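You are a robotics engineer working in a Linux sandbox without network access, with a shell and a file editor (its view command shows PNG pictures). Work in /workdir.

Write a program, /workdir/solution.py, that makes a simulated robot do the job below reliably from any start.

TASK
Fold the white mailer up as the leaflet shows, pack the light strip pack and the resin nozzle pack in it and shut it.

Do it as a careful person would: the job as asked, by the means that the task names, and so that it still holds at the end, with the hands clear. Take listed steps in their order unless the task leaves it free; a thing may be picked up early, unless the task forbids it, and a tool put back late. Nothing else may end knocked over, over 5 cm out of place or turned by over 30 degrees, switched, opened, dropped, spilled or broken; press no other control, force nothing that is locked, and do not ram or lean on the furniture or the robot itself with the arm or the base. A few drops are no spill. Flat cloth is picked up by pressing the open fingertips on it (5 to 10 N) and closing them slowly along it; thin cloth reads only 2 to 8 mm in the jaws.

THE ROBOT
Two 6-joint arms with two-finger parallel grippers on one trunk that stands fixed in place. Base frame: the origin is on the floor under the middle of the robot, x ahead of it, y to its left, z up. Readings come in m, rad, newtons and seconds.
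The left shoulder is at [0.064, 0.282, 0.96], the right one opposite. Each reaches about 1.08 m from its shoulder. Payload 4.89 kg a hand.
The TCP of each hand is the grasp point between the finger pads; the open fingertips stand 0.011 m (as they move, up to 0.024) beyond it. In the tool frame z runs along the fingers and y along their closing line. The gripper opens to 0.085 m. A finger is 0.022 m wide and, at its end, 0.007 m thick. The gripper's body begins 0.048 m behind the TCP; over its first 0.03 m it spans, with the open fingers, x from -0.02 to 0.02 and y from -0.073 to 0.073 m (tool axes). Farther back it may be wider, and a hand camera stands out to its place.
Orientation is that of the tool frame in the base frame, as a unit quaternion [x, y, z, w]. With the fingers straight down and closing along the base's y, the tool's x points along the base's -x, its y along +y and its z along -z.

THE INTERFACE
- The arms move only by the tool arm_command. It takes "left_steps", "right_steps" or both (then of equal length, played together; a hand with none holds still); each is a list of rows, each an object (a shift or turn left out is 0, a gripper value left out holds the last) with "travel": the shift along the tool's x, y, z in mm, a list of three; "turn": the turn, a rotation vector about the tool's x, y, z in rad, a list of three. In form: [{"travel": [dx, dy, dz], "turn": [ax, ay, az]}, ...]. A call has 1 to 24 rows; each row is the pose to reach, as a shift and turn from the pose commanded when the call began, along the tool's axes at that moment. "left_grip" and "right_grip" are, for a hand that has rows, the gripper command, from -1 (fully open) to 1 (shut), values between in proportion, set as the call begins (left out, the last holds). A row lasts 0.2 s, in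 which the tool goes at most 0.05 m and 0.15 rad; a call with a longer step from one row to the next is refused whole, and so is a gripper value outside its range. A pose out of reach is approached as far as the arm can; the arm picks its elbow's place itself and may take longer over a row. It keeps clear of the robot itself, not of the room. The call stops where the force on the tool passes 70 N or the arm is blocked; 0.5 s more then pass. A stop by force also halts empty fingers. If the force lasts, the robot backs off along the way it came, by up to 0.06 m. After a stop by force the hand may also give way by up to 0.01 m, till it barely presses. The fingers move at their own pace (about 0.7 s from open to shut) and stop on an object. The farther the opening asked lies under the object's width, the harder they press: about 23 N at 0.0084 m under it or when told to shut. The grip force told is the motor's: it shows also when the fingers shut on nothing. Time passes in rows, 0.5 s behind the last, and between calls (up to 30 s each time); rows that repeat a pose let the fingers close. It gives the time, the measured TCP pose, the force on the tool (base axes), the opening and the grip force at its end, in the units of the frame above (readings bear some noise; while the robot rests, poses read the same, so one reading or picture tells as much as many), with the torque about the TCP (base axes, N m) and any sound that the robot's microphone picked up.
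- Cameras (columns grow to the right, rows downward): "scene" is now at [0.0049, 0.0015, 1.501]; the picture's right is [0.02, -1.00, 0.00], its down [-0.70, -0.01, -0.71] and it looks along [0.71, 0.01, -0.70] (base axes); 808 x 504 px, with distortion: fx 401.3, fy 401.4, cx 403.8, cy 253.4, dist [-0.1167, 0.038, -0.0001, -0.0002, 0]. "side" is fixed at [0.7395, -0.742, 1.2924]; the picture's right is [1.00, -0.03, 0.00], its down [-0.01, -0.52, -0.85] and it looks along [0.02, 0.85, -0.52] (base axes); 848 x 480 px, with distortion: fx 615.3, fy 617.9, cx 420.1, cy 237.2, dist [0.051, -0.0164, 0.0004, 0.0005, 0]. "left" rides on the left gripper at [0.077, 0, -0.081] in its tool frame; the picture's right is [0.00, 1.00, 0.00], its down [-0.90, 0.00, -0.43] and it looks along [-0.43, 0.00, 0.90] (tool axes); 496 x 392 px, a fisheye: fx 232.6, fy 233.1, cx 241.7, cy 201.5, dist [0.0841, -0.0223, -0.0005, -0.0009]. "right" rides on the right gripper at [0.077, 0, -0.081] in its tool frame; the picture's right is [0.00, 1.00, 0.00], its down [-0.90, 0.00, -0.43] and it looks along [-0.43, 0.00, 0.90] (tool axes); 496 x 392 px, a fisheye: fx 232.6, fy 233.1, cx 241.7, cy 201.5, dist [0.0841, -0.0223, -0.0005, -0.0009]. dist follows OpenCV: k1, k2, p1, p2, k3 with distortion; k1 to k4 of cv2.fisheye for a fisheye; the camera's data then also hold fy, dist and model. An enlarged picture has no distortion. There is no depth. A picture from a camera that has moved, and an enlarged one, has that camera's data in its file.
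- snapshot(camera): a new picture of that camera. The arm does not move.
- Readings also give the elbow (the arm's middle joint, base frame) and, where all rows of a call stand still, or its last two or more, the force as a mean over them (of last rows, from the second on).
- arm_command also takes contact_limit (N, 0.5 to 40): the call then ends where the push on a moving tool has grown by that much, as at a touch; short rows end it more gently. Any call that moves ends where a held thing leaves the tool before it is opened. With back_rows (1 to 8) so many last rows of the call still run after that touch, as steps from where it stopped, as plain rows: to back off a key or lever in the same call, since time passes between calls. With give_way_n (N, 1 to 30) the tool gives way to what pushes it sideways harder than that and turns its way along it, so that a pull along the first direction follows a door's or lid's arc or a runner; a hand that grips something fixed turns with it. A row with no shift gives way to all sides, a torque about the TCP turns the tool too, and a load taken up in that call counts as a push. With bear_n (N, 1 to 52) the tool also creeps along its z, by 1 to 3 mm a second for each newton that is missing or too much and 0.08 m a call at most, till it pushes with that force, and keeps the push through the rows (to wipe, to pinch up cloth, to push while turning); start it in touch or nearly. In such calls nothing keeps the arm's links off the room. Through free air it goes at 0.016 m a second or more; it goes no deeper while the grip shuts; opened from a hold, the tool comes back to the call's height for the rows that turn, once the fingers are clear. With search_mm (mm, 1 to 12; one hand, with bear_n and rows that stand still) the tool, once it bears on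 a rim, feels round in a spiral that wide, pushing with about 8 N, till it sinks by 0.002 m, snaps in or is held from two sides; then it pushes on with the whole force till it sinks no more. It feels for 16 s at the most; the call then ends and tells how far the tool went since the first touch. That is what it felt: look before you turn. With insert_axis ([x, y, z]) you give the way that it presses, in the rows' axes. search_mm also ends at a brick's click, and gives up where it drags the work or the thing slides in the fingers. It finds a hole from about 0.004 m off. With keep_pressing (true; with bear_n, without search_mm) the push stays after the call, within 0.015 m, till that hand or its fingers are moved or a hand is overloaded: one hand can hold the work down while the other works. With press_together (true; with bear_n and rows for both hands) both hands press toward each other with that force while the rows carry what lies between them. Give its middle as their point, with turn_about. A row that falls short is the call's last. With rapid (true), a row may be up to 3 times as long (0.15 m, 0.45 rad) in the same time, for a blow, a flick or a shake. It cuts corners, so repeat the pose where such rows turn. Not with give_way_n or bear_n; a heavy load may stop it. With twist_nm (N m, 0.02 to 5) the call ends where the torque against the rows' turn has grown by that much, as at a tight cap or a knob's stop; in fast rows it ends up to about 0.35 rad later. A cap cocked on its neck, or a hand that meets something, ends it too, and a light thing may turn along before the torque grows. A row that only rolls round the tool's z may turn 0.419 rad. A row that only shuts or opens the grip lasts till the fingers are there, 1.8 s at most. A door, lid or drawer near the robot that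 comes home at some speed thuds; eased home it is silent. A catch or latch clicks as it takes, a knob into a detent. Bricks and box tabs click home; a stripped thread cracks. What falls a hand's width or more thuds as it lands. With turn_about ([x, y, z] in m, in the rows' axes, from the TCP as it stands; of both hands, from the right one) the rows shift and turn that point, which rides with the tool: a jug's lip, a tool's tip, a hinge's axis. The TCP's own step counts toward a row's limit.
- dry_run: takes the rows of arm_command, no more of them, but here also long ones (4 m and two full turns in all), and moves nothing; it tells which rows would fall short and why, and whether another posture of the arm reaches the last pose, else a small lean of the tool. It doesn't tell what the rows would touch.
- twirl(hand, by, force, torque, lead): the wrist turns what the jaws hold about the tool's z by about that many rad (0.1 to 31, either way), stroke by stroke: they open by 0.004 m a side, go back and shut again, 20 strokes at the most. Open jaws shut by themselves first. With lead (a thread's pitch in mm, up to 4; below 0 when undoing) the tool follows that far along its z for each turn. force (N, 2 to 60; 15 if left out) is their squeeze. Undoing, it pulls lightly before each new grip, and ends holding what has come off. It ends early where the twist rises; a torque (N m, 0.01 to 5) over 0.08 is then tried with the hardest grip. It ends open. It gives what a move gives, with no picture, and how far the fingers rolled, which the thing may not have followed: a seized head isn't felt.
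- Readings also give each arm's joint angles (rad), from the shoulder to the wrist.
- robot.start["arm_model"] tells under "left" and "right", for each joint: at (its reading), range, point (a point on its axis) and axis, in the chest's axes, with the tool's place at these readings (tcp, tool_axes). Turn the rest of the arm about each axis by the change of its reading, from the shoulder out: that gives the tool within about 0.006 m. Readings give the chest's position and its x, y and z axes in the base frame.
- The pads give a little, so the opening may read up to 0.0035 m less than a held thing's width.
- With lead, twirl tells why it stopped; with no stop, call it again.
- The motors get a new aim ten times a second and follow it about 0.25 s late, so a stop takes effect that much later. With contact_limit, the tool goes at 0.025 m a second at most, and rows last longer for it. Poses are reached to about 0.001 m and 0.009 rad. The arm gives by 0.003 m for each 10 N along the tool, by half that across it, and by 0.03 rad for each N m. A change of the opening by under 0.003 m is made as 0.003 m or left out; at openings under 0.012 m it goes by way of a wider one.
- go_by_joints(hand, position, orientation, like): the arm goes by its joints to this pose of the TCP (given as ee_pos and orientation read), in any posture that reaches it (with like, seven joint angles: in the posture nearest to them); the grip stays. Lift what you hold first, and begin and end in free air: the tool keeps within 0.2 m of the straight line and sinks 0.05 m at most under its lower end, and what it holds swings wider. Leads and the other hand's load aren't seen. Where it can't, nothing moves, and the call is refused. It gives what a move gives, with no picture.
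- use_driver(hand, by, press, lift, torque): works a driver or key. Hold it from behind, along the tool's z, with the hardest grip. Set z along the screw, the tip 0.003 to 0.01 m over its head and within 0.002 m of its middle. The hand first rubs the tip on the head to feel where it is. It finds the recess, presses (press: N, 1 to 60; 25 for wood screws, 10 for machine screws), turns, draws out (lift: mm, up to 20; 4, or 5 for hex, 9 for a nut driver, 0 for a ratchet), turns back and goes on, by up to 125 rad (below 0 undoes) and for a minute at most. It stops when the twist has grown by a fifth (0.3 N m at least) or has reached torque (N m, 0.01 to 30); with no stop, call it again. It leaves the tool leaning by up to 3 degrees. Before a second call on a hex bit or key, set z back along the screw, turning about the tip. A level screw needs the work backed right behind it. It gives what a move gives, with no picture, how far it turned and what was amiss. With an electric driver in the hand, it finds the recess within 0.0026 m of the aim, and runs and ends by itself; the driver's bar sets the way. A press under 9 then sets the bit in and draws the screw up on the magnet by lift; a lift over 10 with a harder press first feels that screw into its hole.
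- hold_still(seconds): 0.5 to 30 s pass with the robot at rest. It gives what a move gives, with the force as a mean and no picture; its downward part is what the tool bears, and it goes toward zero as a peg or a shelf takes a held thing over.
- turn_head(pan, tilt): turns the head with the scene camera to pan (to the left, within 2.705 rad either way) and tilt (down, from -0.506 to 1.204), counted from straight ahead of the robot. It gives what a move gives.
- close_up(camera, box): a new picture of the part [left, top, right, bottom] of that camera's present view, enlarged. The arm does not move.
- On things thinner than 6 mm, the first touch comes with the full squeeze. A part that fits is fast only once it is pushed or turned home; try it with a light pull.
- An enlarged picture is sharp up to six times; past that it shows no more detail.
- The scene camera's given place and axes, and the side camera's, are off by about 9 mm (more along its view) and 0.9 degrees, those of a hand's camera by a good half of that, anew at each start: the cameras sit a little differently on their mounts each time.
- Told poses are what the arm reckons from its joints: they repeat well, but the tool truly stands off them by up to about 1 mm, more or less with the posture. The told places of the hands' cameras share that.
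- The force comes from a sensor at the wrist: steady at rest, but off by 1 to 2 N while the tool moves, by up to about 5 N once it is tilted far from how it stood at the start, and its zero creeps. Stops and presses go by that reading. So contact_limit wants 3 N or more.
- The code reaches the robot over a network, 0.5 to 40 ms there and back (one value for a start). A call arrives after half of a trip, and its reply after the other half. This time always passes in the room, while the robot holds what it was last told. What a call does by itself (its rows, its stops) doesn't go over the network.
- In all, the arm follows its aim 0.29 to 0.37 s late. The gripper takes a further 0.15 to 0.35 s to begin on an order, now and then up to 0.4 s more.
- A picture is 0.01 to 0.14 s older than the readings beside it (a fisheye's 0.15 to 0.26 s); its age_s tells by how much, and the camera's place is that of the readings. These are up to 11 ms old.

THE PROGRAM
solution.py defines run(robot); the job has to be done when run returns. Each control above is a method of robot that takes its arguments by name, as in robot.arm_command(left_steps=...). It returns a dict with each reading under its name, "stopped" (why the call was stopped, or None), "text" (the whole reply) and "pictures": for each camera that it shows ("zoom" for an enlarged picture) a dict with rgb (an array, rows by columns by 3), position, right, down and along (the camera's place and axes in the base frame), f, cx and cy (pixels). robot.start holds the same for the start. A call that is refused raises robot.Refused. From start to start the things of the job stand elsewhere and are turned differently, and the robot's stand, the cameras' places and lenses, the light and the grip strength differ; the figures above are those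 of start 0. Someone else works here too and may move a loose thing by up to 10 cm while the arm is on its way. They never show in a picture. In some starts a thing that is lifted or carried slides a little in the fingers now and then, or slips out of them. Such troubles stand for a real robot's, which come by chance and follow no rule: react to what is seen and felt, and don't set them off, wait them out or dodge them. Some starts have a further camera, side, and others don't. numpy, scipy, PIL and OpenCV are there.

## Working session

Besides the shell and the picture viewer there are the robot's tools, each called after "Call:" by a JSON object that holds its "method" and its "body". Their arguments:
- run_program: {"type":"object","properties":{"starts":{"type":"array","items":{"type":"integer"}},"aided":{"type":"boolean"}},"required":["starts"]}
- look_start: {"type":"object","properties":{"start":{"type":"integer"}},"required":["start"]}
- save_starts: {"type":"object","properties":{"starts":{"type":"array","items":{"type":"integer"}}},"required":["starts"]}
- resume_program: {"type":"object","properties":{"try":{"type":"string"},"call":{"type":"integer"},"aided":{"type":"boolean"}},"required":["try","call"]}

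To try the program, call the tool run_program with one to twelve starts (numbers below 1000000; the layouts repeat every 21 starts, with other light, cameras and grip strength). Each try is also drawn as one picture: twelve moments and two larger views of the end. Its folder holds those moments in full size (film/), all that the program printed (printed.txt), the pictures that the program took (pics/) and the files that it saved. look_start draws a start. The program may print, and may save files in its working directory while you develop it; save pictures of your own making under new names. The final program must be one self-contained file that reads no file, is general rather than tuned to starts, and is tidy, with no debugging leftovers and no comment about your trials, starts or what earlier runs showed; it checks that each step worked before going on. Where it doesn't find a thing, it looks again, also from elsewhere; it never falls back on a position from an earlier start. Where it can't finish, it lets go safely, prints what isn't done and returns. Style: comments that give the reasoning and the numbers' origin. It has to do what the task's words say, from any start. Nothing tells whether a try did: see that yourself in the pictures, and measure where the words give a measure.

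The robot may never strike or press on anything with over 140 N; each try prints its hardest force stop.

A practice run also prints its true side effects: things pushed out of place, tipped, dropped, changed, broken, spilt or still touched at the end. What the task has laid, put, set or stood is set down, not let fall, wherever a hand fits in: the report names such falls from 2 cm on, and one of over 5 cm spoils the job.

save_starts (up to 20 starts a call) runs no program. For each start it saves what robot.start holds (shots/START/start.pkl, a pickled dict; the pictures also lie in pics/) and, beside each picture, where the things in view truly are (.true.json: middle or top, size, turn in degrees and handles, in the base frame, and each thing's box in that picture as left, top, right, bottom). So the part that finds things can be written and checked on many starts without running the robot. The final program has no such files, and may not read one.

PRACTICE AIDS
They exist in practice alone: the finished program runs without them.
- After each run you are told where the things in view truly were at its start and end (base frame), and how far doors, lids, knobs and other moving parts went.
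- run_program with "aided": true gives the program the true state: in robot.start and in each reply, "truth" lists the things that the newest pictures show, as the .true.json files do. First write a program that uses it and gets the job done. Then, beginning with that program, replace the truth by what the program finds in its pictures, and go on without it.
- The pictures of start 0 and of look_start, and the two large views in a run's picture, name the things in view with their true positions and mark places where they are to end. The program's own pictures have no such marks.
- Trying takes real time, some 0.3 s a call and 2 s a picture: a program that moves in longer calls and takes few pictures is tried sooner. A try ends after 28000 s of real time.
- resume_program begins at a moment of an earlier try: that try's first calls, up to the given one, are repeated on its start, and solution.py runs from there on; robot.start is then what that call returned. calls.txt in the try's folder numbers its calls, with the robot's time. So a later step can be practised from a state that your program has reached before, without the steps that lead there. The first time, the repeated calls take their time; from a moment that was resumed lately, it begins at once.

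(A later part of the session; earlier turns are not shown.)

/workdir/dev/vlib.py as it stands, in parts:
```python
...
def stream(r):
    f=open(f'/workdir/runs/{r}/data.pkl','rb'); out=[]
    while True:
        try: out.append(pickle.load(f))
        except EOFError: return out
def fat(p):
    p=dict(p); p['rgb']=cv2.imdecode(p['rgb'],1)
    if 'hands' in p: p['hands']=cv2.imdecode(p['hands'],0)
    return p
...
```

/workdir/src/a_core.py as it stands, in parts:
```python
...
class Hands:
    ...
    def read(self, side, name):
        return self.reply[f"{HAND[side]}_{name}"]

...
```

```bash
cd /workdir && grep -E "^#(53[1-9]|57[6-9]|58[0-9]) " runs/100_start322/calls.log | cut -c1-200; sed -n '/== shut the lid #574/,/tuck in/p' runs/100_start322/full.log | cut -c1-160; grep -n -B12 -A8 "TROUBLE a hand" runs/100_start62/full.log | sed 's/  */ /g' | cut -c1-170; grep -B4 -A1 "70 N" runs/100_start62/calls.log | cut -c1-260; ls runs/100_start322/pics | tail -40 | tr '\n' ' '
```

```text
#531 t=1148.5 [-1] n=18 {-1: 70} {} e=[[-0.1, 0.5, 0.6]] F=[[0.0, 0.0, 1.0], [2.0, -2.0, -2.0]] | 
#533 t=1150.3 [-1] n=4 {} {'contact_limit': 12} e=[[-0.0, -0.0, -0.2]] F=[[0.0, -0.0, 1.0], [1.0, -2.0, -1.0]] | 
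#534 t=1152.3 [-1] n=8 {} {'contact_limit': 6} e=[[0.1, 0.2, 0.0]] F=[[0.0, -0.0, 1.0], [1.0, -2.0, 0.0]] | stopped in row 7 (left hand): the force on the tool changed by as much as was asked; the com
#535 t=1155.5 [-1] n=9 {} {'bear_n': 25, 'keep_pressing': True} e=[[0.9, 1.7, 0.0]] F=[[-0.0, -0.0, 1.0], [-2.0, 1.0, 21.0]] | 
#537 t=1161.4 [1] n=20 {1: 70} {} e=[[0.7, -1.3, -1.6]] F=[[-0.0, -1.0, 1.0], [-1.0, 5.0, 25.0]] | 
#539 t=1164.9 [1] n=9 {} {'contact_limit': 6} e=[[0.0, -0.3, 0.0]] F=[[0.0, -0.0, 1.0], [-1.0, 6.0, 24.0]] | 
#576 t=1267.0 [-1] n=18 {-1: 70} {} e=[[0.7, -0.3, -0.3]] F=[[0.0, -0.0, 0.0], [2.0, -3.0, -0.0]] | 
#578 t=1268.5 [-1] n=3 {} {'contact_limit': 12} e=[[-0.1, 0.3, 0.6]] F=[[0.0, -0.0, 0.0], [2.0, -3.0, -1.0]] | 
#579 t=1270.6 [-1] n=8 {} {'contact_limit': 6} e=[[0.3, 0.1, 0.0]] F=[[0.0, -0.0, 0.0], [1.0, -2.0, 1.0]] | stopped in row 8 (left hand): the force on the tool changed by as much as was asked; the com
#580 t=1273.8 [-1] n=9 {} {'bear_n': 25, 'keep_pressing': True} e=[[1.0, 1.6, 0.0]] F=[[0.0, -0.0, 0.0], [-1.0, 1.0, 21.0]] | 
#582 t=1276.1 [1] n=21 {1: 60} {} e=[[0.0, 0.0, 0.0]] F=[[-0.0, -2.0, 0.0], [2.0, -2.0, -1.0]] | stopped in row 7 (left hand): the held thing left the tool; the commanded pose is now the measured one
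#583 t=1279.8 [1] n=15 {1: 60} {} e=[[0.1, 0.2, 0.5]] F=[[-1.0, -1.0, -0.0], [1.0, -3.0, -1.0]] | 
#584 t=1284.2 [1] n=18 {} {} e=[[-0.7, -0.2, 0.5]] F=[[-1.0, -1.0, 0.0], [1.0, -3.0, -1.0]] | 
#586 t=1288.3 [1] n=17 {1: 34} {} e=[[-0.5, -0.2, 0.6]] F=[[-1.0, -2.0, 0.0], [1.0, -3.0, -1.0]] | 
#588 t=1291.3 [1] n=11 {} {} e=[[-0.6, -0.4, -0.3]] F=[[-0.0, -1.0, 1.0], [1.0, -3.0, -1.0]] | 
#589 t=1293.2 [1] n=6 {} {} e=[[-0.1, 0.2, 1.0]] F=[[0.0, -1.0, 4.0], [1.0, -3.0, -1.0]] | 
== shut the lid #574 t=1261 real 2163 
  look #575 0.73 moved [0 0] 0.0 | box [1 1 1] -0 t0  | lid:54/nan tuck:42/nan
  station [  80.7 -245.8] 3.0 [43.4 43.5]
  look #577 0.74 moved [0 0] 0.0 | box [0 1 1] -0 t0 Lbe=90 lid=53 tuck=52 | tuck:42/52 Lout:98/90
  felt 782.8 w72
  look #581 0.76 moved [1 1] -0.4 | box [1 0 1] -1 t0  | tuck:42/52 Lout:98/90
  tuck in: #585 t=1284 [  0  -8 102] F [ 1 -1  0] w60 box [ 8 24  1] -1 t0 tuck=67 lid=59
28- station [ 24.5 -229.4] 1.4 [ -52.6 -33.8 14.5 -270.7 -270.7 -270.7]
29- look #109 0.95 moved [0 0] -0.0 | box [-1 -1 -2] -1 t0 | 
30- calibrated [394.7 547.1 730.9 -43.8] [-0.15, 0.03, -0.24, -3.6, -0.44, 1.34, 0.51, 0.38, -0.69, 7.8, 0.49, -7.27] ['0.95', '0.88', '0.98', '0.94'] box [ 0 -1 0] -0 t0
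31-== fold the front and back walls #109 t=200 real 276 {'yaw': 45.2, 'left': 333.5, 'front': 641.4, 'right': -346.0, 'back': 1073.4}
32- look #110 0.95 moved [0 0] 0.0 | box [ 0 -1 0] -0 t0 | 
33- station [ 24.6 -228.4] 1.0 [ -51.5 -32. 13.7 -268.4 -268.4 -268.4]
34- look #112 0.97 moved [0 0] 0.0 | box [ 0 -1 0] -0 t0 | 
35- felt 731.8 w25
36- look #116 0.97 moved [0 0] -0.0 | box [ 0 -1 1] -0 t0 | 
37- base up: #121 t=227 [ 34 3 140] F [ 1 -4 1] w0 box [ 1 37 52] -0 t72 back=72 front=8
38- felt 730.1 w64
39- look #133 0.98 moved [ 0 -1] -0.0 | box [0 0 0] -0 t0 back=31 front=1 | back:30/31
40:TROUBLE a hand was stopped (stopped in row 7 (left hand): the force on the tool passed its limit at 70 N (the readings are from after the stop); the commanded pose is 
41- trouble: #139 t=264 [ 30 -27 35] F [ 0 -1 3] w0 box [1 4 0] 1 t0 front=134
42-== fold the front and back walls #145 t=279 real 395 {'yaw': 45.2, 'left': 333.5, 'front': 641.4, 'right': -346.0, 'back': 1073.4}
43- look #147 0.92 moved [2 7] 2.7 | box [ 0 -1 1] 0 t0 | front:75/nan
44- goal [ 22. -238.] 0 [ -42.9 -22.5 23.9 -258.7 -258.7 -258.7]
45- felt 729.7 w62
46- look #152 0.99 moved [0 0] -0.0 | box [ 1 -1 0] 0 t0 front=75 | back:30/31
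47- look #158 0.91 moved [0 3] -0.8 | box [ 0 -1 0] -0 t0 | 
48- station [ 25.2 -237.7] -0.8 [ -43.2 -21.4 23. -257. -257. -257. ]
#134 t=253.2 [1] n=9 {1: 0} {} e=[[0.4, -1.7, -1.1]] F=[[0.0, -1.0, 1.0], [-4.0, -3.0, 28.0]] | 
#135 t=254.4 [1] n=3 {} {} e=[[0.0, 0.1, 0.5]] F=[[-1.0, -2.0, 0.0], [-4.0, -3.0, 27.0]] | 
#136 t=259.9 [1] n=24 {} {} e=[[-1.0, -0.1, 2.0]] F=[[-2.0, -3.0, 1.0], [-3.0, -2.0, 27.0]] | 
#137 t=261.9 [1] n=7 {} {} e=[[-0.0, 0.2, 2.9]] F=[[-3.0, -4.0, 1.0], [-3.0, -2.0, 27.0]] | 
#138 t=263.6 [1] n=9 {} {} e=[[0.0, 0.0, 0.0]] F=[[-1.0, -1.0, 3.0], [-1.0, 1.0, 5.0]] | stops so far: 1, the hardest at 70 N stopped in row 7 (left hand): the force on the tool passed its limit at 70 N (the readings are from after the stop); the commanded pos
#140 t=265.7 [1] n=5 {1: 16.0} {} e=[[-1.0, -0.5, -0.7]] F=[[-2.0, -1.0, 4.0], [-0.0, 1.0, 4.0]] | stops so far: 1, the hardest at 70 N
#141 t=268.1 [1] n=9 {} {} e=[[0.2, -0.1, -2.0]] F=[[0.0, -0.0, 1.0], [-0.0, 1.0, 5.0]] | stops so far: 1, the hardest at 70 N
#142 t=271.0 [-1] n=5 {-1: 76.0} {} e=[[-0.1, -0.1, 0.4]] F=[[0.0, -1.0, 1.0], [-0.0, 1.0, -0.0]] | stops so far: 1, the hardest at 70 N
#143 t=273.7 [-1] n=10 {} {} e=[[-0.1, -0.1, -2.2]] F=[[-0.0, -0.0, 1.0], [-1.0, 0.0, -1.0]] | stops so far: 1, the hardest at 70 N
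#144 t=278.2 [1, -1] n=19 {} {} e=[[1.4, 0.8, 0.7], [-1.1, -1.1, -1.8]] F=[[1.0, 0.0, 0.0], [0.0, -0.0, 0.0]] | stops so far: 1, the hardest at 70 N
#146 t=280.7 [-1] n=4 {} {} e=[[-0.0, -0.1, -0.3]] F=[[0.0, 1.0, -0.0], [1.0, -0.0, -1.0]] | stops so far: 1, the hardest at 70 N
#148 t=286.4 [-1] n=21 {-1: 60} {} e=[[0.4, 1.2, -0.4]] F=[[-0.0, 0.0, 0.0], [-0.0, 0.0, 1.0]] | stops so far: 1, the hardest at 70 N
#149 t=289.9 [-1] n=14 {} {} e=[[-0.2, -0.1, -0.5]] F=[[0.0, 1.0, 0.0], [1.0, -0.0, 0.0]] | stops so far: 1, the hardest at 70 N
#150 t=291.5 [-1] n=7 {} {'contact_limit': 6} e=[[-0.2, -0.2, 0.0]] F=[[0.0, 0.0, -0.0], [-0.0, 0.0, 1.0]] | stops so far: 1, the hardest at 70 N stopped in row 6 (left hand): the force on the tool changed by as much as was asked; the commanded pose now lies o
#151 t=294.8 [-1] n=9 {} {'bear_n': 14, 'keep_pressing': True} e=[[-0.1, -0.2, 0.0]] F=[[0.0, 0.0, 0.0], [-2.0, -1.0, 13.0]] | stops so far: 1, the hardest at 70 N
#153 t=300.6 [-1] n=21 {} {'bear_n': 14} e=[[-0.0, 2.4, 0.0]] F=[[0.0, -0.0, -0.0], [0.0, 5.0, 14.0]] | stops so far: 1, the hardest at 70 N
#154 t=301.7 [-1] n=5 {} {} e=[[0.0, 0.0, 0.0]] F=[[0.0, -0.0, 0.0], [0.0, 0.0, -0.0]] | stops so far: 1, the hardest at 70 N stopped in row 3 (left hand): the held thing left the tool; the commanded pose is now the measured one
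#155 t=302.9 [-1] n=3 {} {} e=[[-0.1, 0.1, -0.3]] F=[[0.0, -0.0, 0.0], [0.0, 1.0, 0.0]] | stops so far: 1, the hardest at 70 N
#156 t=303.9 [-1] n=2 {} {} e=[[-0.1, 0.3, 0.6]] F=[[0.0, 1.0, 0.0], [0.0, -0.0, -0.0]] | stops so far: 1, the hardest at 70 N
#157 t=308.6 [-1] n=16 {} {} e=[[0.1, -1.1, -1.9]] F=[[1.0, -0.0, -0.0], [-0.0, 1.0, -0.0]] | stops so far: 1, the hardest at 70 N
#159 t=314.6 [-1] n=21 {-1: 60} {} e=[[0.3, 0.1, 0.6]] F=[[0.0, 0.0, -1.0], [-0.0, 1.0, -0.0]] | stops so far: 1, the hardest at 70 N
#160 t=318.0 [-1] n=14 {} {} e=[[-0.2, -0.8, -0.2]] F=[[0.0, 0.0, -1.0], [-0.0, 0.0, 1.0]] | stops so far: 1, the hardest at 70 N
#161 t=319.7 [-1] n=7 {} {'contact_limit': 6} e=[[-0.0, -0.8, 0.0]] F=[[1.0, 0.0, -1.0], [0.0, 0.0, 1.0]] | stops so far: 1, the hardest at 70 N stopped in row 6 (left hand): the force on the tool changed by as much as was asked; the commanded pose now lies on
#162 t=322.1 [-1] n=9 {} {'bear_n': 28, 'keep_pressing': True} e=[[0.1, -1.0, 0.0]] F=[[1.0, -0.0, -1.0], [-3.0, -2.0, 24.0]] | stops so far: 1, the hardest at 70 N
#164 t=328.3 [1] n=23 {1: 0} {} e=[[-0.4, -0.1, 0.9]] F=[[0.0, -1.0, 1.0], [-3.0, -2.0, 27.0]] | stops so far: 1, the hardest at 70 N
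#165 t=329.5 [1] n=3 {} {} e=[[-0.3, 0.5, 0.2]] F=[[-0.0, -2.0, 1.0], [-3.0, -2.0, 27.0]] | stops so far: 1, the hardest at 70 N
#166 t=335.0 [1] n=24 {} {} e=[[-0.6, -0.5, 0.3]] F=[[-1.0, -2.0, 2.0], [-3.0, -2.0, 27.0]] | stops so far: 1, the hardest at 70 N
#167 t=337.0 [1] n=7 {} {} e=[[-0.3, -0.8, 0.9]] F=[[-1.0, -2.0, 2.0], [-3.0, -2.0, 27.0]] | stops so far: 1, the hardest at 70 N
#168 t=339.4 [1] n=9 {} {} e=[[-0.4, -1.7, 3.1]] F=[[-4.0, -9.0, 7.0], [-1.0, -1.0, 26.0]] | stops so far: 1, the hardest at 70 N
#171 t=356.3 [1] n=14 {} {} e=[[-0.1, 0.6, -0.3]] F=[[-0.0, -1.0, 1.0], [-1.0, -1.0, 27.0]] | stops so far: 1, the hardest at 70 N
#172 t=358.1 [1] n=6 {} {} e=[[0.0, 0.4, 0.0]] F=[[1.0, -1.0, 0.0], [-1.0, -0.0, 27.0]] | stops so far: 1, the hardest at 70 N
#174 t=361.8 [1] n=11 {1: 40} {} e=[[0.6, 1.0, -0.2]] F=[[1.0, -1.0, 0.0], [-1.0, -1.0, 27.0]] | stops so far: 1, the hardest at 70 N
#176 t=365.3 [1] n=13 {} {'contact_limit': 12} e=[[-0.4, -0.8, 0.5]] F=[[0.0, -0.0, 1.0], [-1.0, -1.0, 27.0]] | stops so far: 1, the hardest at 70 N
#177 t=366.7 [1] n=8 {} {'contact_limit': 6} e=[[-0.3, -0.9, 0.0]] F=[[0.0, -1.0, 1.0], [-1.0, -1.0, 27.0]] | stops so far: 1, the hardest at 70 N stopped in row 4 (right hand): the force on the tool changed by as much as was asked; the commanded pose now lies
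#178 t=369.1 [1] n=9 {} {'bear_n': 30, 'keep_pressing': True} e=[[0.1, -0.1, 0.0]] F=[[-3.0, -6.0, 24.0], [-0.0, -0.0, 27.0]] | stops so far: 1, the hardest at 70 N
#180 t=370.5 [-1] n=5 {} {} e=[[0.0, 0.0, 0.0]] F=[[-4.0, -8.0, 30.0], [0.0, 1.0, 0.0]] | stops so far: 1, the hardest at 70 N stopped in row 4 (left hand): the held thing left the tool; the commanded pose is now the measured one
#181 t=372.6 [-1] n=3 {} {} e=[[0.1, 0.4, -0.9]] F=[[-4.0, -8.0, 30.0], [-0.0, -0.0, 1.0]] | stops so far: 1, the hardest at 70 N
#182 t=374.4 [-1] n=5 {} {} e=[[-0.1, -0.0, 0.7]] F=[[-4.0, -8.0, 30.0], [0.0, 1.0, -0.0]] | stops so far: 1, the hardest at 70 N
#184 t=375.6 [-1] n=2 {} {} e=[[-0.3, -0.6, 0.3]] F=[[-4.0, -8.0, 30.0], [1.0, -0.0, -1.0]] | stops so far: 1, the hardest at 70 N
#185 t=378.8 [-1] n=13 {-1: 0} {} e=[[0.6, -0.1, 1.0]] F=[[-4.0, -8.0, 30.0], [2.0, -1.0, 0.0]] | stops so far: 1, the hardest at 70 N
#186 t=380.3 [-1] n=4 {} {} e=[[0.2, -0.4, -0.2]] F=[[-4.0, -7.0, 30.0], [1.0, -0.0, 0.0]] | stops so far: 1, the hardest at 70 N
#187 t=385.7 [-1] n=24 {} {} e=[[0.8, 0.1, 0.5]] F=[[-4.0, -7.0, 30.0], [1.0, 0.0, 0.0]] | stops so far: 1, the hardest at 70 N
#188 t=389.5 [-1] n=16 {} {} e=[[0.1, 0.7, 0.6]] F=[[-4.0, -8.0, 30.0], [-0.0, 0.0, 2.0]] | stops so far: 1, the hardest at 70 N
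#189 t=392.6 [-1] n=12 {} {} e=[[0.2, 1.0, 2.5]] F=[[-4.0, -7.0, 30.0], [2.0, 3.0, 9.0]] | stops so far: 1, the hardest at 70 N
#192 t=409.6 [-1] n=19 {} {} e=[[0.3, -0.3, -0.6]] F=[[-4.0, -7.0, 30.0], [-0.0, -1.0, 0.0]] | stops so far: 1, the hardest at 70 N
#193 t=411.1 [-1] n=4 {} {} e=[[-0.0, -0.0, -0.2]] F=[[-4.0, -7.0, 30.0], [0.0, -0.0, -0.0]] | stops so far: 1, the hardest at 70 N
#195 t=413.2 [1] n=5 {} {} e=[[0.0, 0.0, 0.0]] F=[[0.0, -1.0, 1.0], [0.0, -0.0, -0.0]] | stops so far: 1, the hardest at 70 N stopped in row 5 (right hand): the held thing left the tool; the commanded pose is now the measured one
#196 t=414.2 [1] n=2 {} {} e=[[-0.2, 0.1, 0.4]] F=[[1.0, -1.0, 0.0], [0.0, -0.0, -0.0]] | stops so far: 1, the hardest at 70 N
#197 t=416.3 [1] n=3 {} {} e=[[0.2, -0.6, 0.7]] F=[[1.0, -1.0, -0.0], [0.0, -0.0, 0.0]] | stops so far: 1, the hardest at 70 N
#198 t=420.5 [1, -1] n=17 {} {} e=[[0.6, -1.4, -2.2], [0.9, 2.0, 1.5]] F=[[0.0, 1.0, -0.0], [1.0, -0.0, 0.0]] | stops so far: 1, the hardest at 70 N
#200 t=427.9 [1] n=23 {1: 30} {} e=[[-0.0, -0.7, 1.2]] F=[[-0.0, -0.0, 1.0], [0.0, 1.0, 0.0]] | stops so far: 1, the hardest at 70 N
#202 t=431.5 [1] n=14 {} {'contact_limit': 8} e=[[-0.5, -0.6, 0.3]] F=[[0.0, 0.0, 1.0], [0.0, 1.0, 0.0]] | stops so far: 1, the hardest at 70 N
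#203 t=433.9 [1] n=6 {1: 0} {} e=[[-0.4, -0.5, 0.4]] F=[[1.0, -0.0, 1.0], [-0.0, 1.0, 0.0]] | stops so far: 1, the hardest at 70 N
#204 t=436.8 [1] n=11 {} {} e=[[-0.2, -0.7, 0.4]] F=[[0.0, -2.0, -0.0], [0.0, 1.0, 0.0]] | stops so far: 1, the hardest at 70 N
#205 t=439.0 [1] n=5 {1: 30} {} e=[[-0.2, -0.7, 0.4]] F=[[0.0, -2.0, -0.0], [0.0, 1.0, 0.0]] | stops so far: 1, the hardest at 70 N
#206 t=441.4 [1] n=9 {} {} e=[[-0.1, 0.0, 0.6]] F=[[0.0, -1.0, 0.0], [0.0, 1.0, -0.0]] | stops so far: 1, the hardest at 70 N
#207 t=445.8 [1] n=18 {} {} e=[[-1.7, -0.1, 2.8]] F=[[1.0, 1.0, 0.0], [-0.0, 0.0, -0.0]] | stops so far: 1, the hardest at 70 N
#209 t=452.4 [-1] n=24 {-1: 50} {} e=[[0.0, 0.0, 0.5]] F=[[1.0, 1.0, 0.0], [-0.0, 0.0, 0.0]] | stops so far: 1, the hardest at 70 N
#210 t=455.2 [-1] n=11 {-1: 50} {} e=[[-0.6, -0.3, 0.1]] F=[[0.0, 0.0, -1.0], [0.0, -0.0, 0.0]] | stops so far: 1, the hardest at 70 N
#212 t=458.6 [-1] n=13 {} {'contact_limit': 12} e=[[0.1, 0.5, 0.3]] F=[[0.0, 0.0, -1.0], [0.0, -0.0, -0.0]] | stops so far: 1, the hardest at 70 N
#213 t=460.4 [-1] n=8 {} {'contact_limit': 6} e=[[0.3, 0.7, 0.0]] F=[[0.0, 0.0, -1.0], [0.0, 0.0, 1.0]] | stops so far: 1, the hardest at 70 N stopped in row 6 (left hand): the force on the tool changed by as much as was asked; the commanded pose now lies on t
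#214 t=463.6 [-1] n=9 {} {'bear_n': 30, 'keep_pressing': True} e=[[0.2, 0.5, 0.0]] F=[[0.0, 0.0, -1.0], [-3.0, -6.0, 27.0]] | stops so far: 1, the hardest at 70 N
#216 t=468.2 [1] n=19 {1: 0} {} e=[[-3.1, -0.6, 3.2]] F=[[0.0, -2.0, 1.0], [-4.0, -6.0, 31.0]] | stops so far: 1, the hardest at 70 N
#217 t=470.5 [1] n=4 {} {} e=[[0.8, 0.7, -1.4]] F=[[0.0, -2.0, 1.0], [-4.0, -6.0, 31.0]] | stops so far: 1, the hardest at 70 N
#218 t=476.0 [1] n=24 {} {} e=[[-0.3, 0.1, -1.4]] F=[[0.0, -2.0, -0.0], [-4.0, -7.0, 31.0]] | stops so far: 1, the hardest at 70 N
#219 t=476.8 [1] n=1 {} {} e=[[0.0, -0.4, -1.5]] F=[[1.0, -2.0, 0.0], [-4.0, -6.0, 30.0]] | stops so far: 1, the hardest at 70 N
#220 t=480.4 [1] n=15 {} {} e=[[0.2, 0.3, -1.6]] F=[[0.0, -2.0, -1.0], [-3.0, -6.0, 31.0]] | stops so far: 1, the hardest at 70 N
#222 t=489.6 [1] n=15 {} {} e=[[-0.1, 0.2, -1.6]] F=[[-0.0, -1.0, 1.0], [-4.0, -6.0, 30.0]] | stops so far: 1, the hardest at 70 N
#223 t=490.6 [1] n=2 {} {} e=[[-0.2, 0.5, -1.3]] F=[[-1.0, -1.0, 0.0], [-4.0, -6.0, 30.0]] | stops so far: 1, the hardest at 70 N
#225 t=492.8 [-1] n=5 {} {} e=[[0.0, 0.0, 0.0]] F=[[-1.0, -1.0, 1.0], [-0.0, 0.0, -0.0]] | stops so far: 1, the hardest at 70 N stopped in row 4 (left hand): the held thing left the tool; the commanded pose is now the measured one
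#226 t=494.1 [-1] n=3 {} {} e=[[-0.0, 0.1, -0.6]] F=[[-1.0, -1.0, 0.0], [0.0, 0.0, -0.0]] | stops so far: 1, the hardest at 70 N
#227 t=495.3 [-1] n=3 {} {} e=[[-0.3, -0.3, 0.7]] F=[[-1.0, -1.0, 0.0], [-0.0, -0.0, -1.0]] | stops so far: 1, the hardest at 70 N
#228 t=501.6 [1, -1] n=24 {} {} e=[[-0.5, 0.7, -1.0], [0.1, 0.0, -0.4]] F=[[1.0, -1.0, -0.0], [2.0, -1.0, -0.0]] | stops so far: 1, the hardest at 70 N
#229 t=504.0 [1, -1] n=8 {} {} e=[[-0.5, 0.9, -0.9], [-0.8, -0.3, -0.7]] F=[[0.0, 1.0, -1.0], [0.0, 0.0, 0.0]] | stops so far: 1, the hardest at 70 N
#231 t=510.3 [-1] n=24 {-1: 30} {} e=[[0.1, -0.3, -0.2]] F=[[0.0, 1.0, -1.0], [0.0, 0.0, -0.0]] | stops so far: 1, the hardest at 70 N
< truncated lines 120-377 >
... 1.0, -0.0], [-0.0, -0.0, -0.0]] | stops so far: 1, the hardest at 70 N
#571 t=1287.2 [-1] n=9 {} {'contact_limit': 6} e=[[-0.9, -0.1, 0.2]] F=[[1.0, 1.0, -0.0], [0.0, -0.0, 0.0]] | stops so far: 1, the hardest at 70 N
#572 t=1290.0 [-1] n=6 {-1: 0} {} e=[[-0.9, -0.3, 1.2]] F=[[1.0, 1.0, -0.0], [0.0, 0.0, 1.0]] | stops so far: 1, the hardest at 70 N
#573 t=1292.0 [-1] n=7 {} {} e=[[-0.6, 0.3, 0.0]] F=[[1.0, 1.0, -1.0], [1.0, -0.0, 1.0]] | stops so far: 1, the hardest at 70 N
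#574 t=1294.0 [-1] n=7 {} {'bear_n': 12, 'keep_pressing': True} e=[[0.4, -0.3, 0.0]] F=[[1.0, 1.0, -0.0], [-0.0, -2.0, 11.0]] | stops so far: 1, the hardest at 70 N
#576 t=1299.9 [1] n=18 {1: 0} {} e=[[-0.1, 0.0, -0.3]] F=[[-1.0, -2.0, -0.0], [-1.0, -2.0, 12.0]] | stops so far: 1, the hardest at 70 N
#577 t=1301.4 [1] n=4 {} {} e=[[-0.2, -0.4, 0.8]] F=[[-1.0, -3.0, 0.0], [-0.0, -2.0, 12.0]] | stops so far: 1, the hardest at 70 N
#578 t=1305.8 [1] n=19 {} {} e=[[-0.7, -0.5, 0.6]] F=[[-0.0, -6.0, -1.0], [-1.0, -2.0, 12.0]] | stops so far: 1, the hardest at 70 N
#579 t=1309.8 [1] n=17 {} {} e=[[-0.8, -0.2, 0.5]] F=[[-2.0, -3.0, -3.0], [1.0, -2.0, 12.0]] | stops so far: 1, the hardest at 70 N
#581 t=1324.0 [1] n=15 {} {} e=[[-0.3, 0.2, 0.8]] F=[[-0.0, -2.0, -1.0], [0.0, -1.0, 11.0]] | stops so far: 1, the hardest at 70 N
#582 t=1325.0 [1] n=2 {} {} e=[[0.2, -0.2, -0.2]] F=[[-0.0, -3.0, -1.0], [1.0, -0.0, 11.0]] | stops so far: 1, the hardest at 70 N
#584 t=1328.1 [-1] n=5 {-1: 50} {} e=[[-0.5, -0.1, -5.3]] F=[[-1.0, -3.0, -1.0], [-0.0, 0.0, 2.0]] | stops so far: 1, the hardest at 70 N
#585 t=1329.8 [-1] n=5 {} {} e=[[0.2, 0.1, -0.2]] F=[[-0.0, -3.0, -1.0], [0.0, -0.0, 0.0]] | stops so far: 1, the hardest at 70 N
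#586 t=1331.6 [-1] n=6 {} {} e=[[-0.2, -0.0, 1.1]] F=[[-1.0, -2.0, -1.0], [-0.0, 1.0, 0.0]] | stops so far: 1, the hardest at 70 N
#587 t=1337.0 [1, -1] n=24 {} {} e=[[0.4, -0.3, 0.2], [-0.2, 0.1, -0.2]] F=[[0.0, -0.0, -1.0], [0.0, 1.0, 0.0]] | stops so far: 1, the hardest at 70 N
#588 t=1340.1 [1, -1] n=12 {} {} e=[[0.8, -0.4, -0.2], [-0.1, 0.3, -0.6]] F=[[-0.0, 1.0, -1.0], [1.0, 0.0, 0.0]] | stops so far: 1, the hardest at 70 N
#590 t=1350.7 [-1] n=24 {-1: 30} {} e=[[-0.2, -0.3, 0.1]] F=[[0.0, 0.0, -2.0], [0.0, 0.0, 0.0]] | stops so far: 1, the hardest at 70 N
#591 t=1354.1 [-1] n=14 {-1: 30} {} e=[[-0.2, -0.4, 0.3]] F=[[-0.0, 0.0, -1.0], [1.0, -0.0, -0.0]] | stops so far: 1, the hardest at 70 N
#593 t=1357.8 [-1] n=14 {} {'contact_limit': 8} e=[[-0.2, 0.8, 0.0]] F=[[-0.0, 0.0, -2.0], [-0.0, 0.0, 0.0]] | stops so far: 1, the hardest at 70 N
#594 t=1360.2 [-1] n=6 {-1: 0} {} e=[[-0.2, 0.7, 0.0]] F=[[-0.0, 0.0, -1.0], [-0.0, 1.0, 1.0]] | stops so far: 1, the hardest at 70 N
#595 t=1364.0 [-1] n=16 {} {} e=[[0.3, -0.1, 0.0]] F=[[-0.0, 0.0, -1.0], [-0.0, 1.0, -0.0]] | stops so far: 1, the hardest at 70 N
#596 t=1366.1 [-1] n=5 {-1: 30} {} e=[[0.3, -0.1, 0.0]] F=[[-0.0, 0.0, -1.0], [-0.0, 1.0, -0.0]] | stops so far: 1, the hardest at 70 N
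#597 t=1368.5 [-1] n=9 {} {} e=[[0.3, 0.9, 0.0]] F=[[-0.0, 0.0, -1.0], [0.0, -1.0, -1.0]] | stops so far: 1, the hardest at 70 N
#598 t=1374.0 [-1] n=24 {} {} e=[[-1.3, -1.2, 0.4]] F=[[0.0, 0.0, -1.0], [-0.0, -0.0, -0.0]] | stops so far: 1, the hardest at 70 N
#599 t=1375.4 [-1] n=4 {} {} e=[[-0.8, -1.2, 0.2]] F=[[0.0, 0.0, -2.0], [1.0, 1.0, 0.0]] | stops so far: 1, the hardest at 70 N
#601 t=1379.8 [1] n=18 {1: 70} {} e=[[0.1, 0.8, -0.3]] F=[[-0.0, -0.0, 0.0], [0.0, 1.0, 0.0]] | stops so far: 1, the hardest at 70 N
#603 t=1382.4 [1] n=9 {} {'contact_limit': 6} e=[[0.8, -0.7, 0.7]] F=[[0.0, -1.0, 1.0], [-0.0, 2.0, 1.0]] | stops so far: 1, the hardest at 70 N
#604 t=1385.4 [1] n=6 {1: 0} {} e=[[0.3, -0.9, 0.6]] F=[[-0.0, -1.0, 1.0], [-0.0, 2.0, 1.0]] | stops so far: 1, the hardest at 70 N
#605 t=1386.8 [1] n=4 {} {} e=[[0.3, -0.1, 0.9]] F=[[0.0, 1.0, 1.0], [-0.0, 1.0, 1.0]] | stops so far: 1, the hardest at 70 N
#606 t=1388.9 [1] n=7 {} {'bear_n': 12, 'keep_pressing': True} e=[[-0.5, -0.4, 0.0]] F=[[-0.0, 1.0, 10.0], [-0.0, 2.0, 1.0]] | stops so far: 1, the hardest at 70 N
#608 t=1395.5 [-1] n=24 {-1: 0} {} e=[[-0.2, 0.9, 0.1]] F=[[-0.0, -0.0, 12.0], [-1.0, -0.0, 0.0]] | stops so far: 1, the hardest at 70 N
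#609 t=1396.9 [-1] n=4 {} {} e=[[0.0, 0.2, 0.2]] F=[[0.0, 1.0, 11.0], [-1.0, 1.0, -1.0]] | stops so far: 1, the hardest at 70 N
#610 t=1401.3 [-1] n=19 {} {} e=[[0.3, 0.5, -0.2]] F=[[-0.0, -1.0, 13.0], [1.0, 2.0, 0.0]] | stops so far: 1, the hardest at 70 N
#611 t=1405.4 [-1] n=17 {} {} e=[[-0.4, 0.2, -0.2]] F=[[0.0, -0.0, 12.0], [-0.0, 1.0, 1.0]] | stops so far: 1, the hardest at 70 N
#613 t=1419.5 [-1] n=15 {} {} e=[[-0.4, -0.6, -0.0]] F=[[-0.0, -1.0, 13.0], [-0.0, -0.0, 0.0]] | stops so far: 1, the hardest at 70 N
#614 t=1421.4 [-1] n=2 {} {} e=[[0.5, -0.4, -1.2]] F=[[-0.0, 0.0, 12.0], [-1.0, -1.0, 1.0]] | stops so far: 1, the hardest at 70 N
#616 t=1424.4 [1] n=5 {1: 50} {} e=[[-0.4, -0.2, -7.5]] F=[[-0.0, 0.0, 2.0], [-1.0, -0.0, 1.0]] | stops so far: 1, the hardest at 70 N
#617 t=1426.0 [1] n=5 {} {} e=[[-0.2, -0.3, -0.3]] F=[[0.0, 0.0, 0.0], [-1.0, 0.0, 0.0]] | stops so far: 1, the hardest at 70 N
#618 t=1428.0 [1] n=6 {} {} e=[[-0.3, 0.4, -0.1]] F=[[0.0, -0.0, -1.0], [-0.0, -0.0, -0.0]] | stops so far: 1, the hardest at 70 N
#619 t=1432.6 [1, -1] n=20 {} {} e=[[-1.9, 0.5, -1.6], [-0.2, -0.7, -2.2]] F=[[0.0, 0.0, -1.0], [1.0, 0.0, -0.0]] | stops so far: 1, the hardest at 70 N
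#621 t=1440.5 [-1] n=24 {-1: 30} {} e=[[1.0, -0.9, -1.5]] F=[[-0.0, 0.0, -1.0], [0.0, 1.0, -0.0]] | stops so far: 1, the hardest at 70 N
#622 t=1443.2 [-1] n=6 {-1: 30} {} e=[[0.5, 0.4, -0.9]] F=[[-0.0, 0.0, -1.0], [0.0, 1.0, -0.0]] | stops so far: 1, the hardest at 70 N
#624 t=1446.5 [-1] n=13 {} {'contact_limit': 8} e=[[-0.0, -0.4, 0.5]] F=[[-0.0, 0.0, -1.0], [0.0, -0.0, 0.0]] | stops so far: 1, the hardest at 70 N
#625 t=1449.0 [-1] n=6 {-1: 0} {} e=[[-0.0, -0.3, 0.4]] F=[[-0.0, 0.0, -1.0], [-1.0, -0.0, 0.0]] | stops so far: 1, the hardest at 70 N
#626 t=1451.6 [-1] n=10 {} {} e=[[-0.1, -0.3, 0.3]] F=[[-0.0, 0.0, -1.0], [-1.0, 0.0, 1.0]] | stops so far: 1, the hardest at 70 N
#627 t=1453.8 [-1] n=5 {-1: 30} {} e=[[-0.1, -0.3, 0.3]] F=[[-0.0, 0.0, -1.0], [-1.0, 0.0, 0.0]] | stops so far: 1, the hardest at 70 N
#628 t=1456.3 [-1] n=9 {} {} e=[[-0.7, 0.2, -0.1]] F=[[0.0, 0.0, -1.0], [0.0, -0.0, -0.0]] | stops so far: 1, the hardest at 70 N
#629 t=1461.7 [-1] n=24 {} {} e=[[-0.4, 0.0, -0.3]] F=[[-0.0, 0.0, -1.0], [0.0, 0.0, 0.0]] | stops so far: 1, the hardest at 70 N
#630 t=1463.1 [-1] n=4 {} {} e=[[-0.4, 0.2, -0.3]] F=[[-1.0, 1.0, -1.0], [1.0, 1.0, -0.0]] | stops so far: 1, the hardest at 70 N
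#632 t=1467.5 [1] n=18 {1: 70} {} e=[[0.8, 0.3, -0.3]] F=[[-0.0, -0.0, 1.0], [1.0, 1.0, -1.0]] | stops so far: 1, the hardest at 70 N
#634 t=1468.9 [1] n=3 {} {'contact_limit': 12} e=[[0.7, -0.2, 0.9]] F=[[-1.0, -0.0, 1.0], [1.0, 1.0, -1.0]] | stops so far: 1, the hardest at 70 N
#635 t=1471.0 [1] n=8 {} {'contact_limit': 6} e=[[0.2, -0.9, 0.0]] F=[[-0.0, -0.0, 2.0], [1.0, 1.0, -0.0]] | stops so far: 1, the hardest at 70 N stopped in row 8 (right hand): the force on the tool changed by as much as was asked; the commanded pose now lies 
#636 t=1473.5 [1] n=9 {} {'bear_n': 25, 'keep_pressing': True} e=[[1.0, -0.2, 0.0]] F=[[-3.0, -2.0, 20.0], [1.0, 1.0, -1.0]] | stops so far: 1, the hardest at 70 N
#638 t=1480.0 [-1] n=24 {-1: 70} {} e=[[-0.2, 0.6, -1.6]] F=[[-3.0, -5.0, 24.0], [-0.0, 1.0, 1.0]] | stops so far: 1, the hardest at 70 N
#639 t=1482.8 [-1] n=7 {-1: 70} {} e=[[-0.3, 0.5, -1.3]] F=[[-3.0, -6.0, 24.0], [-0.0, -0.0, -1.0]] | stops so far: 1, the hardest at 70 N
#641 t=1486.0 [-1] n=9 {} {'contact_limit': 6} e=[[0.3, -0.5, -0.4]] F=[[-3.0, -6.0, 24.0], [0.0, 0.0, 0.0]] | stops so far: 1, the hardest at 70 N
#642 t=1488.8 [-1] n=6 {-1: 0} {} e=[[-0.2, -0.7, -0.7]] F=[[-3.0, -6.0, 24.0], [-1.0, 0.0, 0.0]] | stops so far: 1, the hardest at 70 N
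#643 t=1490.3 [-1] n=4 {} {} e=[[0.4, -0.6, -0.2]] F=[[-3.0, -6.0, 24.0], [1.0, 2.0, -0.0]] | stops so far: 1, the hardest at 70 N
#644 t=1492.3 [-1] n=7 {} {'bear_n': 12, 'keep_pressing': True} e=[[1.3, -0.1, 0.0]] F=[[-3.0, -5.0, 24.0], [0.0, 2.0, 11.0]] | stops so far: 1, the hardest at 70 N
#646 t=1499.0 [-1] n=23 {} {} e=[[-1.0, -0.6, -1.5]] F=[[-3.0, -5.0, 24.0], [5.0, 0.0, 12.0]] | stops so far: 1, the hardest at 70 N
#649 t=1512.4 [-1] n=11 {} {} e=[[-0.7, -0.3, -1.1]] F=[[-3.0, -5.0, 24.0], [3.0, 0.0, 8.0]] | stops so far: 1, the hardest at 70 N
#650 t=1514.8 [-1] n=5 {-1: 24} {} e=[[-0.6, -0.1, -1.2]] F=[[-3.0, -5.0, 24.0], [1.0, -1.0, -0.0]] | stops so far: 1, the hardest at 70 N
#651 t=1516.2 [-1] n=4 {} {} e=[[0.3, -0.2, -4.4]] F=[[-3.0, -5.0, 24.0], [1.0, -0.0, 0.0]] | stops so far: 1, the hardest at 70 N
#652 t=1517.8 [-1] n=4 {} {} e=[[0.2, 0.2, -4.2]] F=[[-3.0, -5.0, 24.0], [2.0, -1.0, -1.0]] | stops so far: 1, the hardest at 70 N
#654 t=1521.7 [-1] n=10 {-1: 34} {} e=[[0.2, -0.2, -6.2]] F=[[-3.0, -5.0, 24.0], [-0.0, 0.0, 0.0]] | stops so far: 1, the hardest at 70 N
#655 t=1526.4 [-1] n=20 {} {} e=[[-0.6, -0.0, 1.9]] F=[[-2.0, -4.0, 24.0], [-0.0, 1.0, 4.0]] | stops so far: 1, the hardest at 70 N
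#656 t=1531.8 [-1] n=24 {} {} e=[[-1.0, 0.0, 1.4]] F=[[-3.0, -4.0, 24.0], [-2.0, -1.0, 3.0]] | stops so far: 1, the hardest at 70 N
#657 t=1532.7 [-1] n=1 {} {} e=[[-1.0, 0.0, 1.4]] F=[[-3.0, -4.0, 24.0], [-2.0, -1.0, 3.0]] | stops so far: 1, the hardest at 70 N
#659 t=1534.7 [-1] n=7 {} {} e=[[-0.9, -0.1, 1.8]] F=[[-3.0, -5.0, 24.0], [-1.0, -1.0, 3.0]] | stops so far: 1, the hardest at 70 N
#660 t=1537.1 [-1] n=13 {} {} e=[[0.0, 0.0, 0.0]] F=[[-2.0, -4.0, 24.0], [-1.0, 1.0, 3.0]] | stops so far: 1, the hardest at 70 N stopped in row 10 (left hand): the held thing left the tool; the commanded pose is now the measured one
#661 t=1538.5 [-1] n=4 {} {} e=[[-0.5, 0.1, 0.9]] F=[[-3.0, -5.0, 24.0], [-0.0, 0.0, 4.0]] | stops so far: 1, the hardest at 70 N
#662 t=1540.2 [1] n=5 {} {} e=[[0.0, 0.0, 0.0]] F=[[-1.0, 0.0, 0.0], [-0.0, -0.0, 2.0]] | stops so far: 1, the hardest at 70 N stopped in row 5 (right hand): the held thing left the tool; the commanded pose is now the measured one
#663 t=1541.3 [1] n=2 {} {} e=[[-0.4, -0.2, -0.7]] F=[[-1.0, -1.0, -0.0], [-0.0, -0.0, 3.0]] | stops so far: 1, the hardest at 70 N
#664 t=1542.3 [1] n=2 {} {} e=[[0.6, 0.4, 0.9]] F=[[-0.0, 0.0, 1.0], [0.0, 1.0, 2.0]] | stops so far: 1, the hardest at 70 N
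#665 t=1543.8 [-1] n=10 {} {'contact_limit': 7} e=[[0.3, 0.1, 0.0]] F=[[-0.0, 0.0, 1.0], [-1.0, 1.0, 2.0]] | stops so far: 1, the hardest at 70 N stopped in row 5 (left hand): the force on the tool changed by as much as was asked; the commanded pose now lies o
#668 t=1556.2 [-1] n=6 {} {} e=[[-0.1, -0.0, -0.4]] F=[[-0.0, 0.0, 1.0], [-0.0, 0.0, -0.0]] | stops so far: 1, the hardest at 70 N
#669 t=1557.4 [-1] n=3 {} {} e=[[-0.9, -0.1, -0.2]] F=[[-0.0, 1.0, 1.0], [-0.0, 1.0, 0.0]] | stops so far: 1, the hardest at 70 N
#670 t=1562.9 [1, -1] n=24 {} {} e=[[-0.1, 0.1, 0.0], [-1.6, -0.8, -3.1]] F=[[0.0, 0.0, -1.0], [-0.0, 0.0, -1.0]] | stops so far: 1, the hardest at 70 N
#671 t=1565.3 [1, -1] n=4 {} {} e=[[0.2, 0.8, 0.7], [-1.6, -0.9, -3.4]] F=[[-0.0, 1.0, -1.0], [-0.0, -0.0, -0.0]] | stops so far: 1, the hardest at 70 N
#676 t=1578.3 [1] n=5 {1: 85} {} e=[[0.0, 0.0, 0.1]] F=[[-0.0, 1.0, -1.0], [-0.0, -0.0, -0.0]] | stops so far: 1, the hardest at 70 N
#677 t=1580.3 [-1] n=5 {-1: 50.0} {} e=[[-1.0, -0.7, 0.1]] F=[[-0.0, 1.0, -1.0], [0.0, -0.0, -0.0]] | stops so far: 1, the hardest at 70 N
#678 t=1581.7 [-1] n=4 {} {} e=[[0.2, 0.8, 0.2]] F=[[-0.0, 1.0, -1.0], [-0.0, 0.0, 0.0]] | stops so far: 1, the hardest at 70 N
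#681 t=1588.4 [1] n=18 {1: 70} {} e=[[1.9, -1.1, 0.2]] F=[[-1.0, -0.0, 1.0], [0.0, 0.0, -1.0]] | stops so far: 1, the hardest at 70 N
#683 t=1590.0 [1] n=4 {} {'contact_limit': 12} e=[[0.6, 0.4, -0.1]] F=[[-2.0, -2.0, 1.0], [0.0, 0.0, -0.0]] | stops so far: 1, the hardest at 70 N
#684 t=1592.0 [1] n=8 {} {'contact_limit': 6} e=[[1.2, 0.1, 0.0]] F=[[-0.0, -1.0, 2.0], [0.0, 0.0, -0.0]] | stops so far: 1, the hardest at 70 N stopped in row 7 (right hand): the force on the tool changed by as much as was asked; the commanded pose now lies o
#685 t=1595.2 [1] n=9 {} {'bear_n': 25, 'keep_pressing': True} e=[[1.6, -0.0, 0.0]] F=[[-1.0, -4.0, 21.0], [0.0, 0.0, -0.0]] | stops so far: 1, the hardest at 70 N
#687 t=1601.8 [-1] n=24 {-1: 60} {} e=[[0.2, -1.0, 0.5]] F=[[-2.0, -4.0, 26.0], [1.0, 0.0, -1.0]] | stops so far: 1, the hardest at 70 N
#688 t=1603.9 [-1] n=7 {-1: 60} {} e=[[-0.3, -0.9, 0.0]] F=[[-1.0, -4.0, 25.0], [1.0, 0.0, 1.0]] | stops so far: 1, the hardest at 70 N
#689 t=1608.4 [-1] n=19 {} {} e=[[-0.8, -0.1, 0.8]] F=[[-2.0, -4.0, 25.0], [-4.0, -1.0, 3.0]] | stops so far: 1, the hardest at 70 N
#691 t=1612.4 [-1] n=17 {-1: 34} {} e=[[-0.7, -0.3, 0.5]] F=[[-1.0, -4.0, 25.0], [-2.0, -2.0, 1.0]] | stops so far: 1, the hardest at 70 N
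#693 t=1615.3 [-1] n=11 {} {} e=[[-0.4, 0.2, 1.0]] F=[[-1.0, -4.0, 25.0], [0.0, -0.0, 1.0]] | stops so far: 1, the hardest at 70 N
#694 t=1617.1 [-1] n=6 {} {} e=[[-0.2, 0.1, 0.8]] F=[[-1.0, -4.0, 25.0], [-0.0, 1.0, 1.0]] | stops so far: 1, the hardest at 70 N
#695 t=1618.3 [1] n=5 {} {} e=[[0.0, 0.0, 0.0]] F=[[-1.0, -1.0, -0.0], [-1.0, 1.0, 2.0]] | stops so far: 1, the hardest at 70 N stopped in row 5 (right hand): the held thing left the tool; the commanded pose is now the measured one
#696 t=1619.4 [1] n=2 {} {} e=[[0.0, -0.1, 0.0]] F=[[-0.0, -1.0, 0.0], [-0.0, 1.0, 0.0]] | stops so far: 1, the hardest at 70 N
#697 t=1620.4 [1] n=2 {} {} e=[[-0.3, 0.4, 0.1]] F=[[-1.0, -1.0, 0.0], [-1.0, -0.0, 0.0]] | stops so far: 1, the hardest at 70 N
#698 t=1622.6 [-1] n=10 {} {'contact_limit': 7} e=[[0.8, 0.3, 6.5]] F=[[-1.0, -0.0, 0.0], [-2.0, 0.0, 2.0]] | stops so far: 1, the hardest at 70 N stopped in row 9 (left hand): the force on the tool changed by as much as was asked; the commanded pose now lies 
#701 t=1635.9 [-1] n=6 {} {} e=[[0.7, 0.3, 7.1]] F=[[-1.0, -0.0, 0.0], [-1.0, 0.0, -0.0]] | stops so far: 1, the hardest at 70 N
#702 t=1637.1 [-1] n=3 {} {} e=[[-0.2, -0.1, 6.6]] F=[[-1.0, 0.0, 1.0], [0.0, -1.0, -1.0]] | stops so far: 1, the hardest at 70 N
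#703 t=1642.7 [1, -1] n=24 {} {} e=[[0.1, -0.4, -0.9], [0.7, 0.8, 5.4]] F=[[1.0, 0.0, -0.0], [0.0, 1.0, 0.0]] | stops so far: 1, the hardest at 70 N
#704 t=1644.2 [1, -1] n=4 {} {} e=[[0.6, -0.1, -1.1], [0.5, 1.3, 5.3]] F=[[-0.0, 0.0, -0.0], [-0.0, 0.0, -0.0]] | stops so far: 1, the hardest at 70 N
702_scene.json 702_scene.png 703_zoom.json 703_zoom.png 704_scene.json 704_scene.png 705_zoom.json 705_zoom.png 707_zoom.json 707_zoom.png 708_scene.json 708_scene.png 709_zoom.json 709_zoom.png 710_scene.json 710_scene.png 711_zoom.json 711_zoom.png 715_zoom.json 715_zoom.png 719_zoom.json 719_zoom.png 721_zoom.json 721_zoom.png 727_zoom.json 727_zoom.png 733_zoom.json 733_zoom.png 734_scene.json 734_scene.png 735_zoom.json 735_zoom.png 736_scene.json 736_scene.png 737_zoom.json 737_zoom.png 738_zoom.json 738_zoom.png 739_zoom.json 739_zoom.png 
```

```bash
cd /workdir
python3 - <<'EOF'
import glob,re
n=0;tot=0
for f in sorted(glob.glob('/workdir/runs/0[6789]*/calls.log')+glob.glob('/workdir/runs/100*/calls.log')):
    L=open(f).read().split('\n'); tot+=1
    for i,l in enumerate(L):
        m=re.match(r'#(\d+) t=\S+ (\[.*?\]) .*F=(\[\[.*?\]\]) \|(.*)',l)
        if not m or not i: continue
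        p=re.match(r'#(\d+) t=\S+ (\[.*?\]) .*F=(\[\[.*?\]\]) \|(.*)',L[i-1])
        mv=eval(m.group(2)); F=eval(m.group(3)); P=eval(p.group(3))
        for k,s in enumerate((1,-1)):
            if s not in mv and P[k][2]>9 and F[k][2]<0.5*P[k][2]:
                n+=1; print(f.split('/')[3],m.group(1),P[k][2],F[k][2],re.sub('stops so far.*?N','',m.group(4))[:75])
print(n,tot)
EOF
```

```text
075_start0 290 23.0 5.0   stopped in row 9 (left hand): the force on the tool passed its limit at 7
082_start9 51 28.0 2.0   stopped in row 4 (right hand): the force on the tool passed its limit at 
085_start41 136 28.0 -1.0   stopped in row 7 (left hand): the force on the tool passed its limit at 7
100_start322 557 24.0 -0.0  stopped in row 7 (left hand): the held thing left the tool; the commanded 
100_start322 582 21.0 -1.0  stopped in row 7 (left hand): the held thing left the tool; the commanded 
100_start322 614 19.0 -1.0  stopped in row 4 (left hand): the held thing left the tool; the commanded 
100_start322 656 20.0 -1.0  stopped in row 21 (left hand): the held thing left the tool; the commanded
100_start62 138 27.0 5.0   stopped in row 7 (left hand): the force on the tool passed its limit at 7
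8 61
```

```bash
cd /workdir && cat > /tmp/t.py <<'EOF'
exec(open('/workdir/dev/vlib.py').read())
ims=[]
for k,d in stream('100_start322'):
    if k=='look' and d['n'] in (536,581):
        ims.append(fat(d['pic'])['rgb'][...,::-1])
cv2.imwrite('/tmp/v.png',cv2.resize(np.hstack(ims),None,fx=.8,fy=.8))
EOF
python3 /tmp/t.py; grep -E "^#(535|55[2-7]) " runs/100_start322/calls.log | cut -c1-130; grep -h -A1 "felt 78" runs/100*/full.log | grep felt | tr '\n' ' '
```

```text
#535 t=1155.5 [-1] n=9 {} {'bear_n': 25, 'keep_pressing': True} e=[[0.9, 1.7, 0.0]] F=[[-0.0, -0.0, 1.0], [-2.0, 1.0, 21.0]] | 
#552 t=1203.5 [1] n=10 {1: 34} {} e=[[-1.2, 2.6, -6.7]] F=[[-0.0, -1.0, 1.0], [0.0, 3.0, 24.0]] | 
#553 t=1208.2 [1] n=20 {} {} e=[[-0.0, 0.2, 1.9]] F=[[-0.0, -1.0, 5.0], [0.0, 2.0, 24.0]] | 
#554 t=1213.8 [1] n=24 {} {} e=[[-1.1, 0.2, 1.5]] F=[[-2.0, 1.0, 3.0], [0.0, 3.0, 24.0]] | 
#555 t=1214.7 [1] n=1 {} {} e=[[-1.1, 0.2, 1.5]] F=[[-2.0, 1.0, 3.0], [0.0, 2.0, 24.0]] | 
#557 t=1217.0 [1] n=7 {} {} e=[[0.0, 0.0, 0.0]] F=[[-1.0, -2.0, 3.0], [2.0, -1.0, -0.0]] | stopped in row 7 (left hand): the held 
  felt 786.1 w75   felt 785.0 w75   felt 783.9 w72   felt 782.8 w72   felt 782.2 w71   felt 780.8 w74   felt 785.6 w72   felt 783.7 w72   felt 787.4 w73   felt 787.0 w73   felt 787.3 w73 
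```

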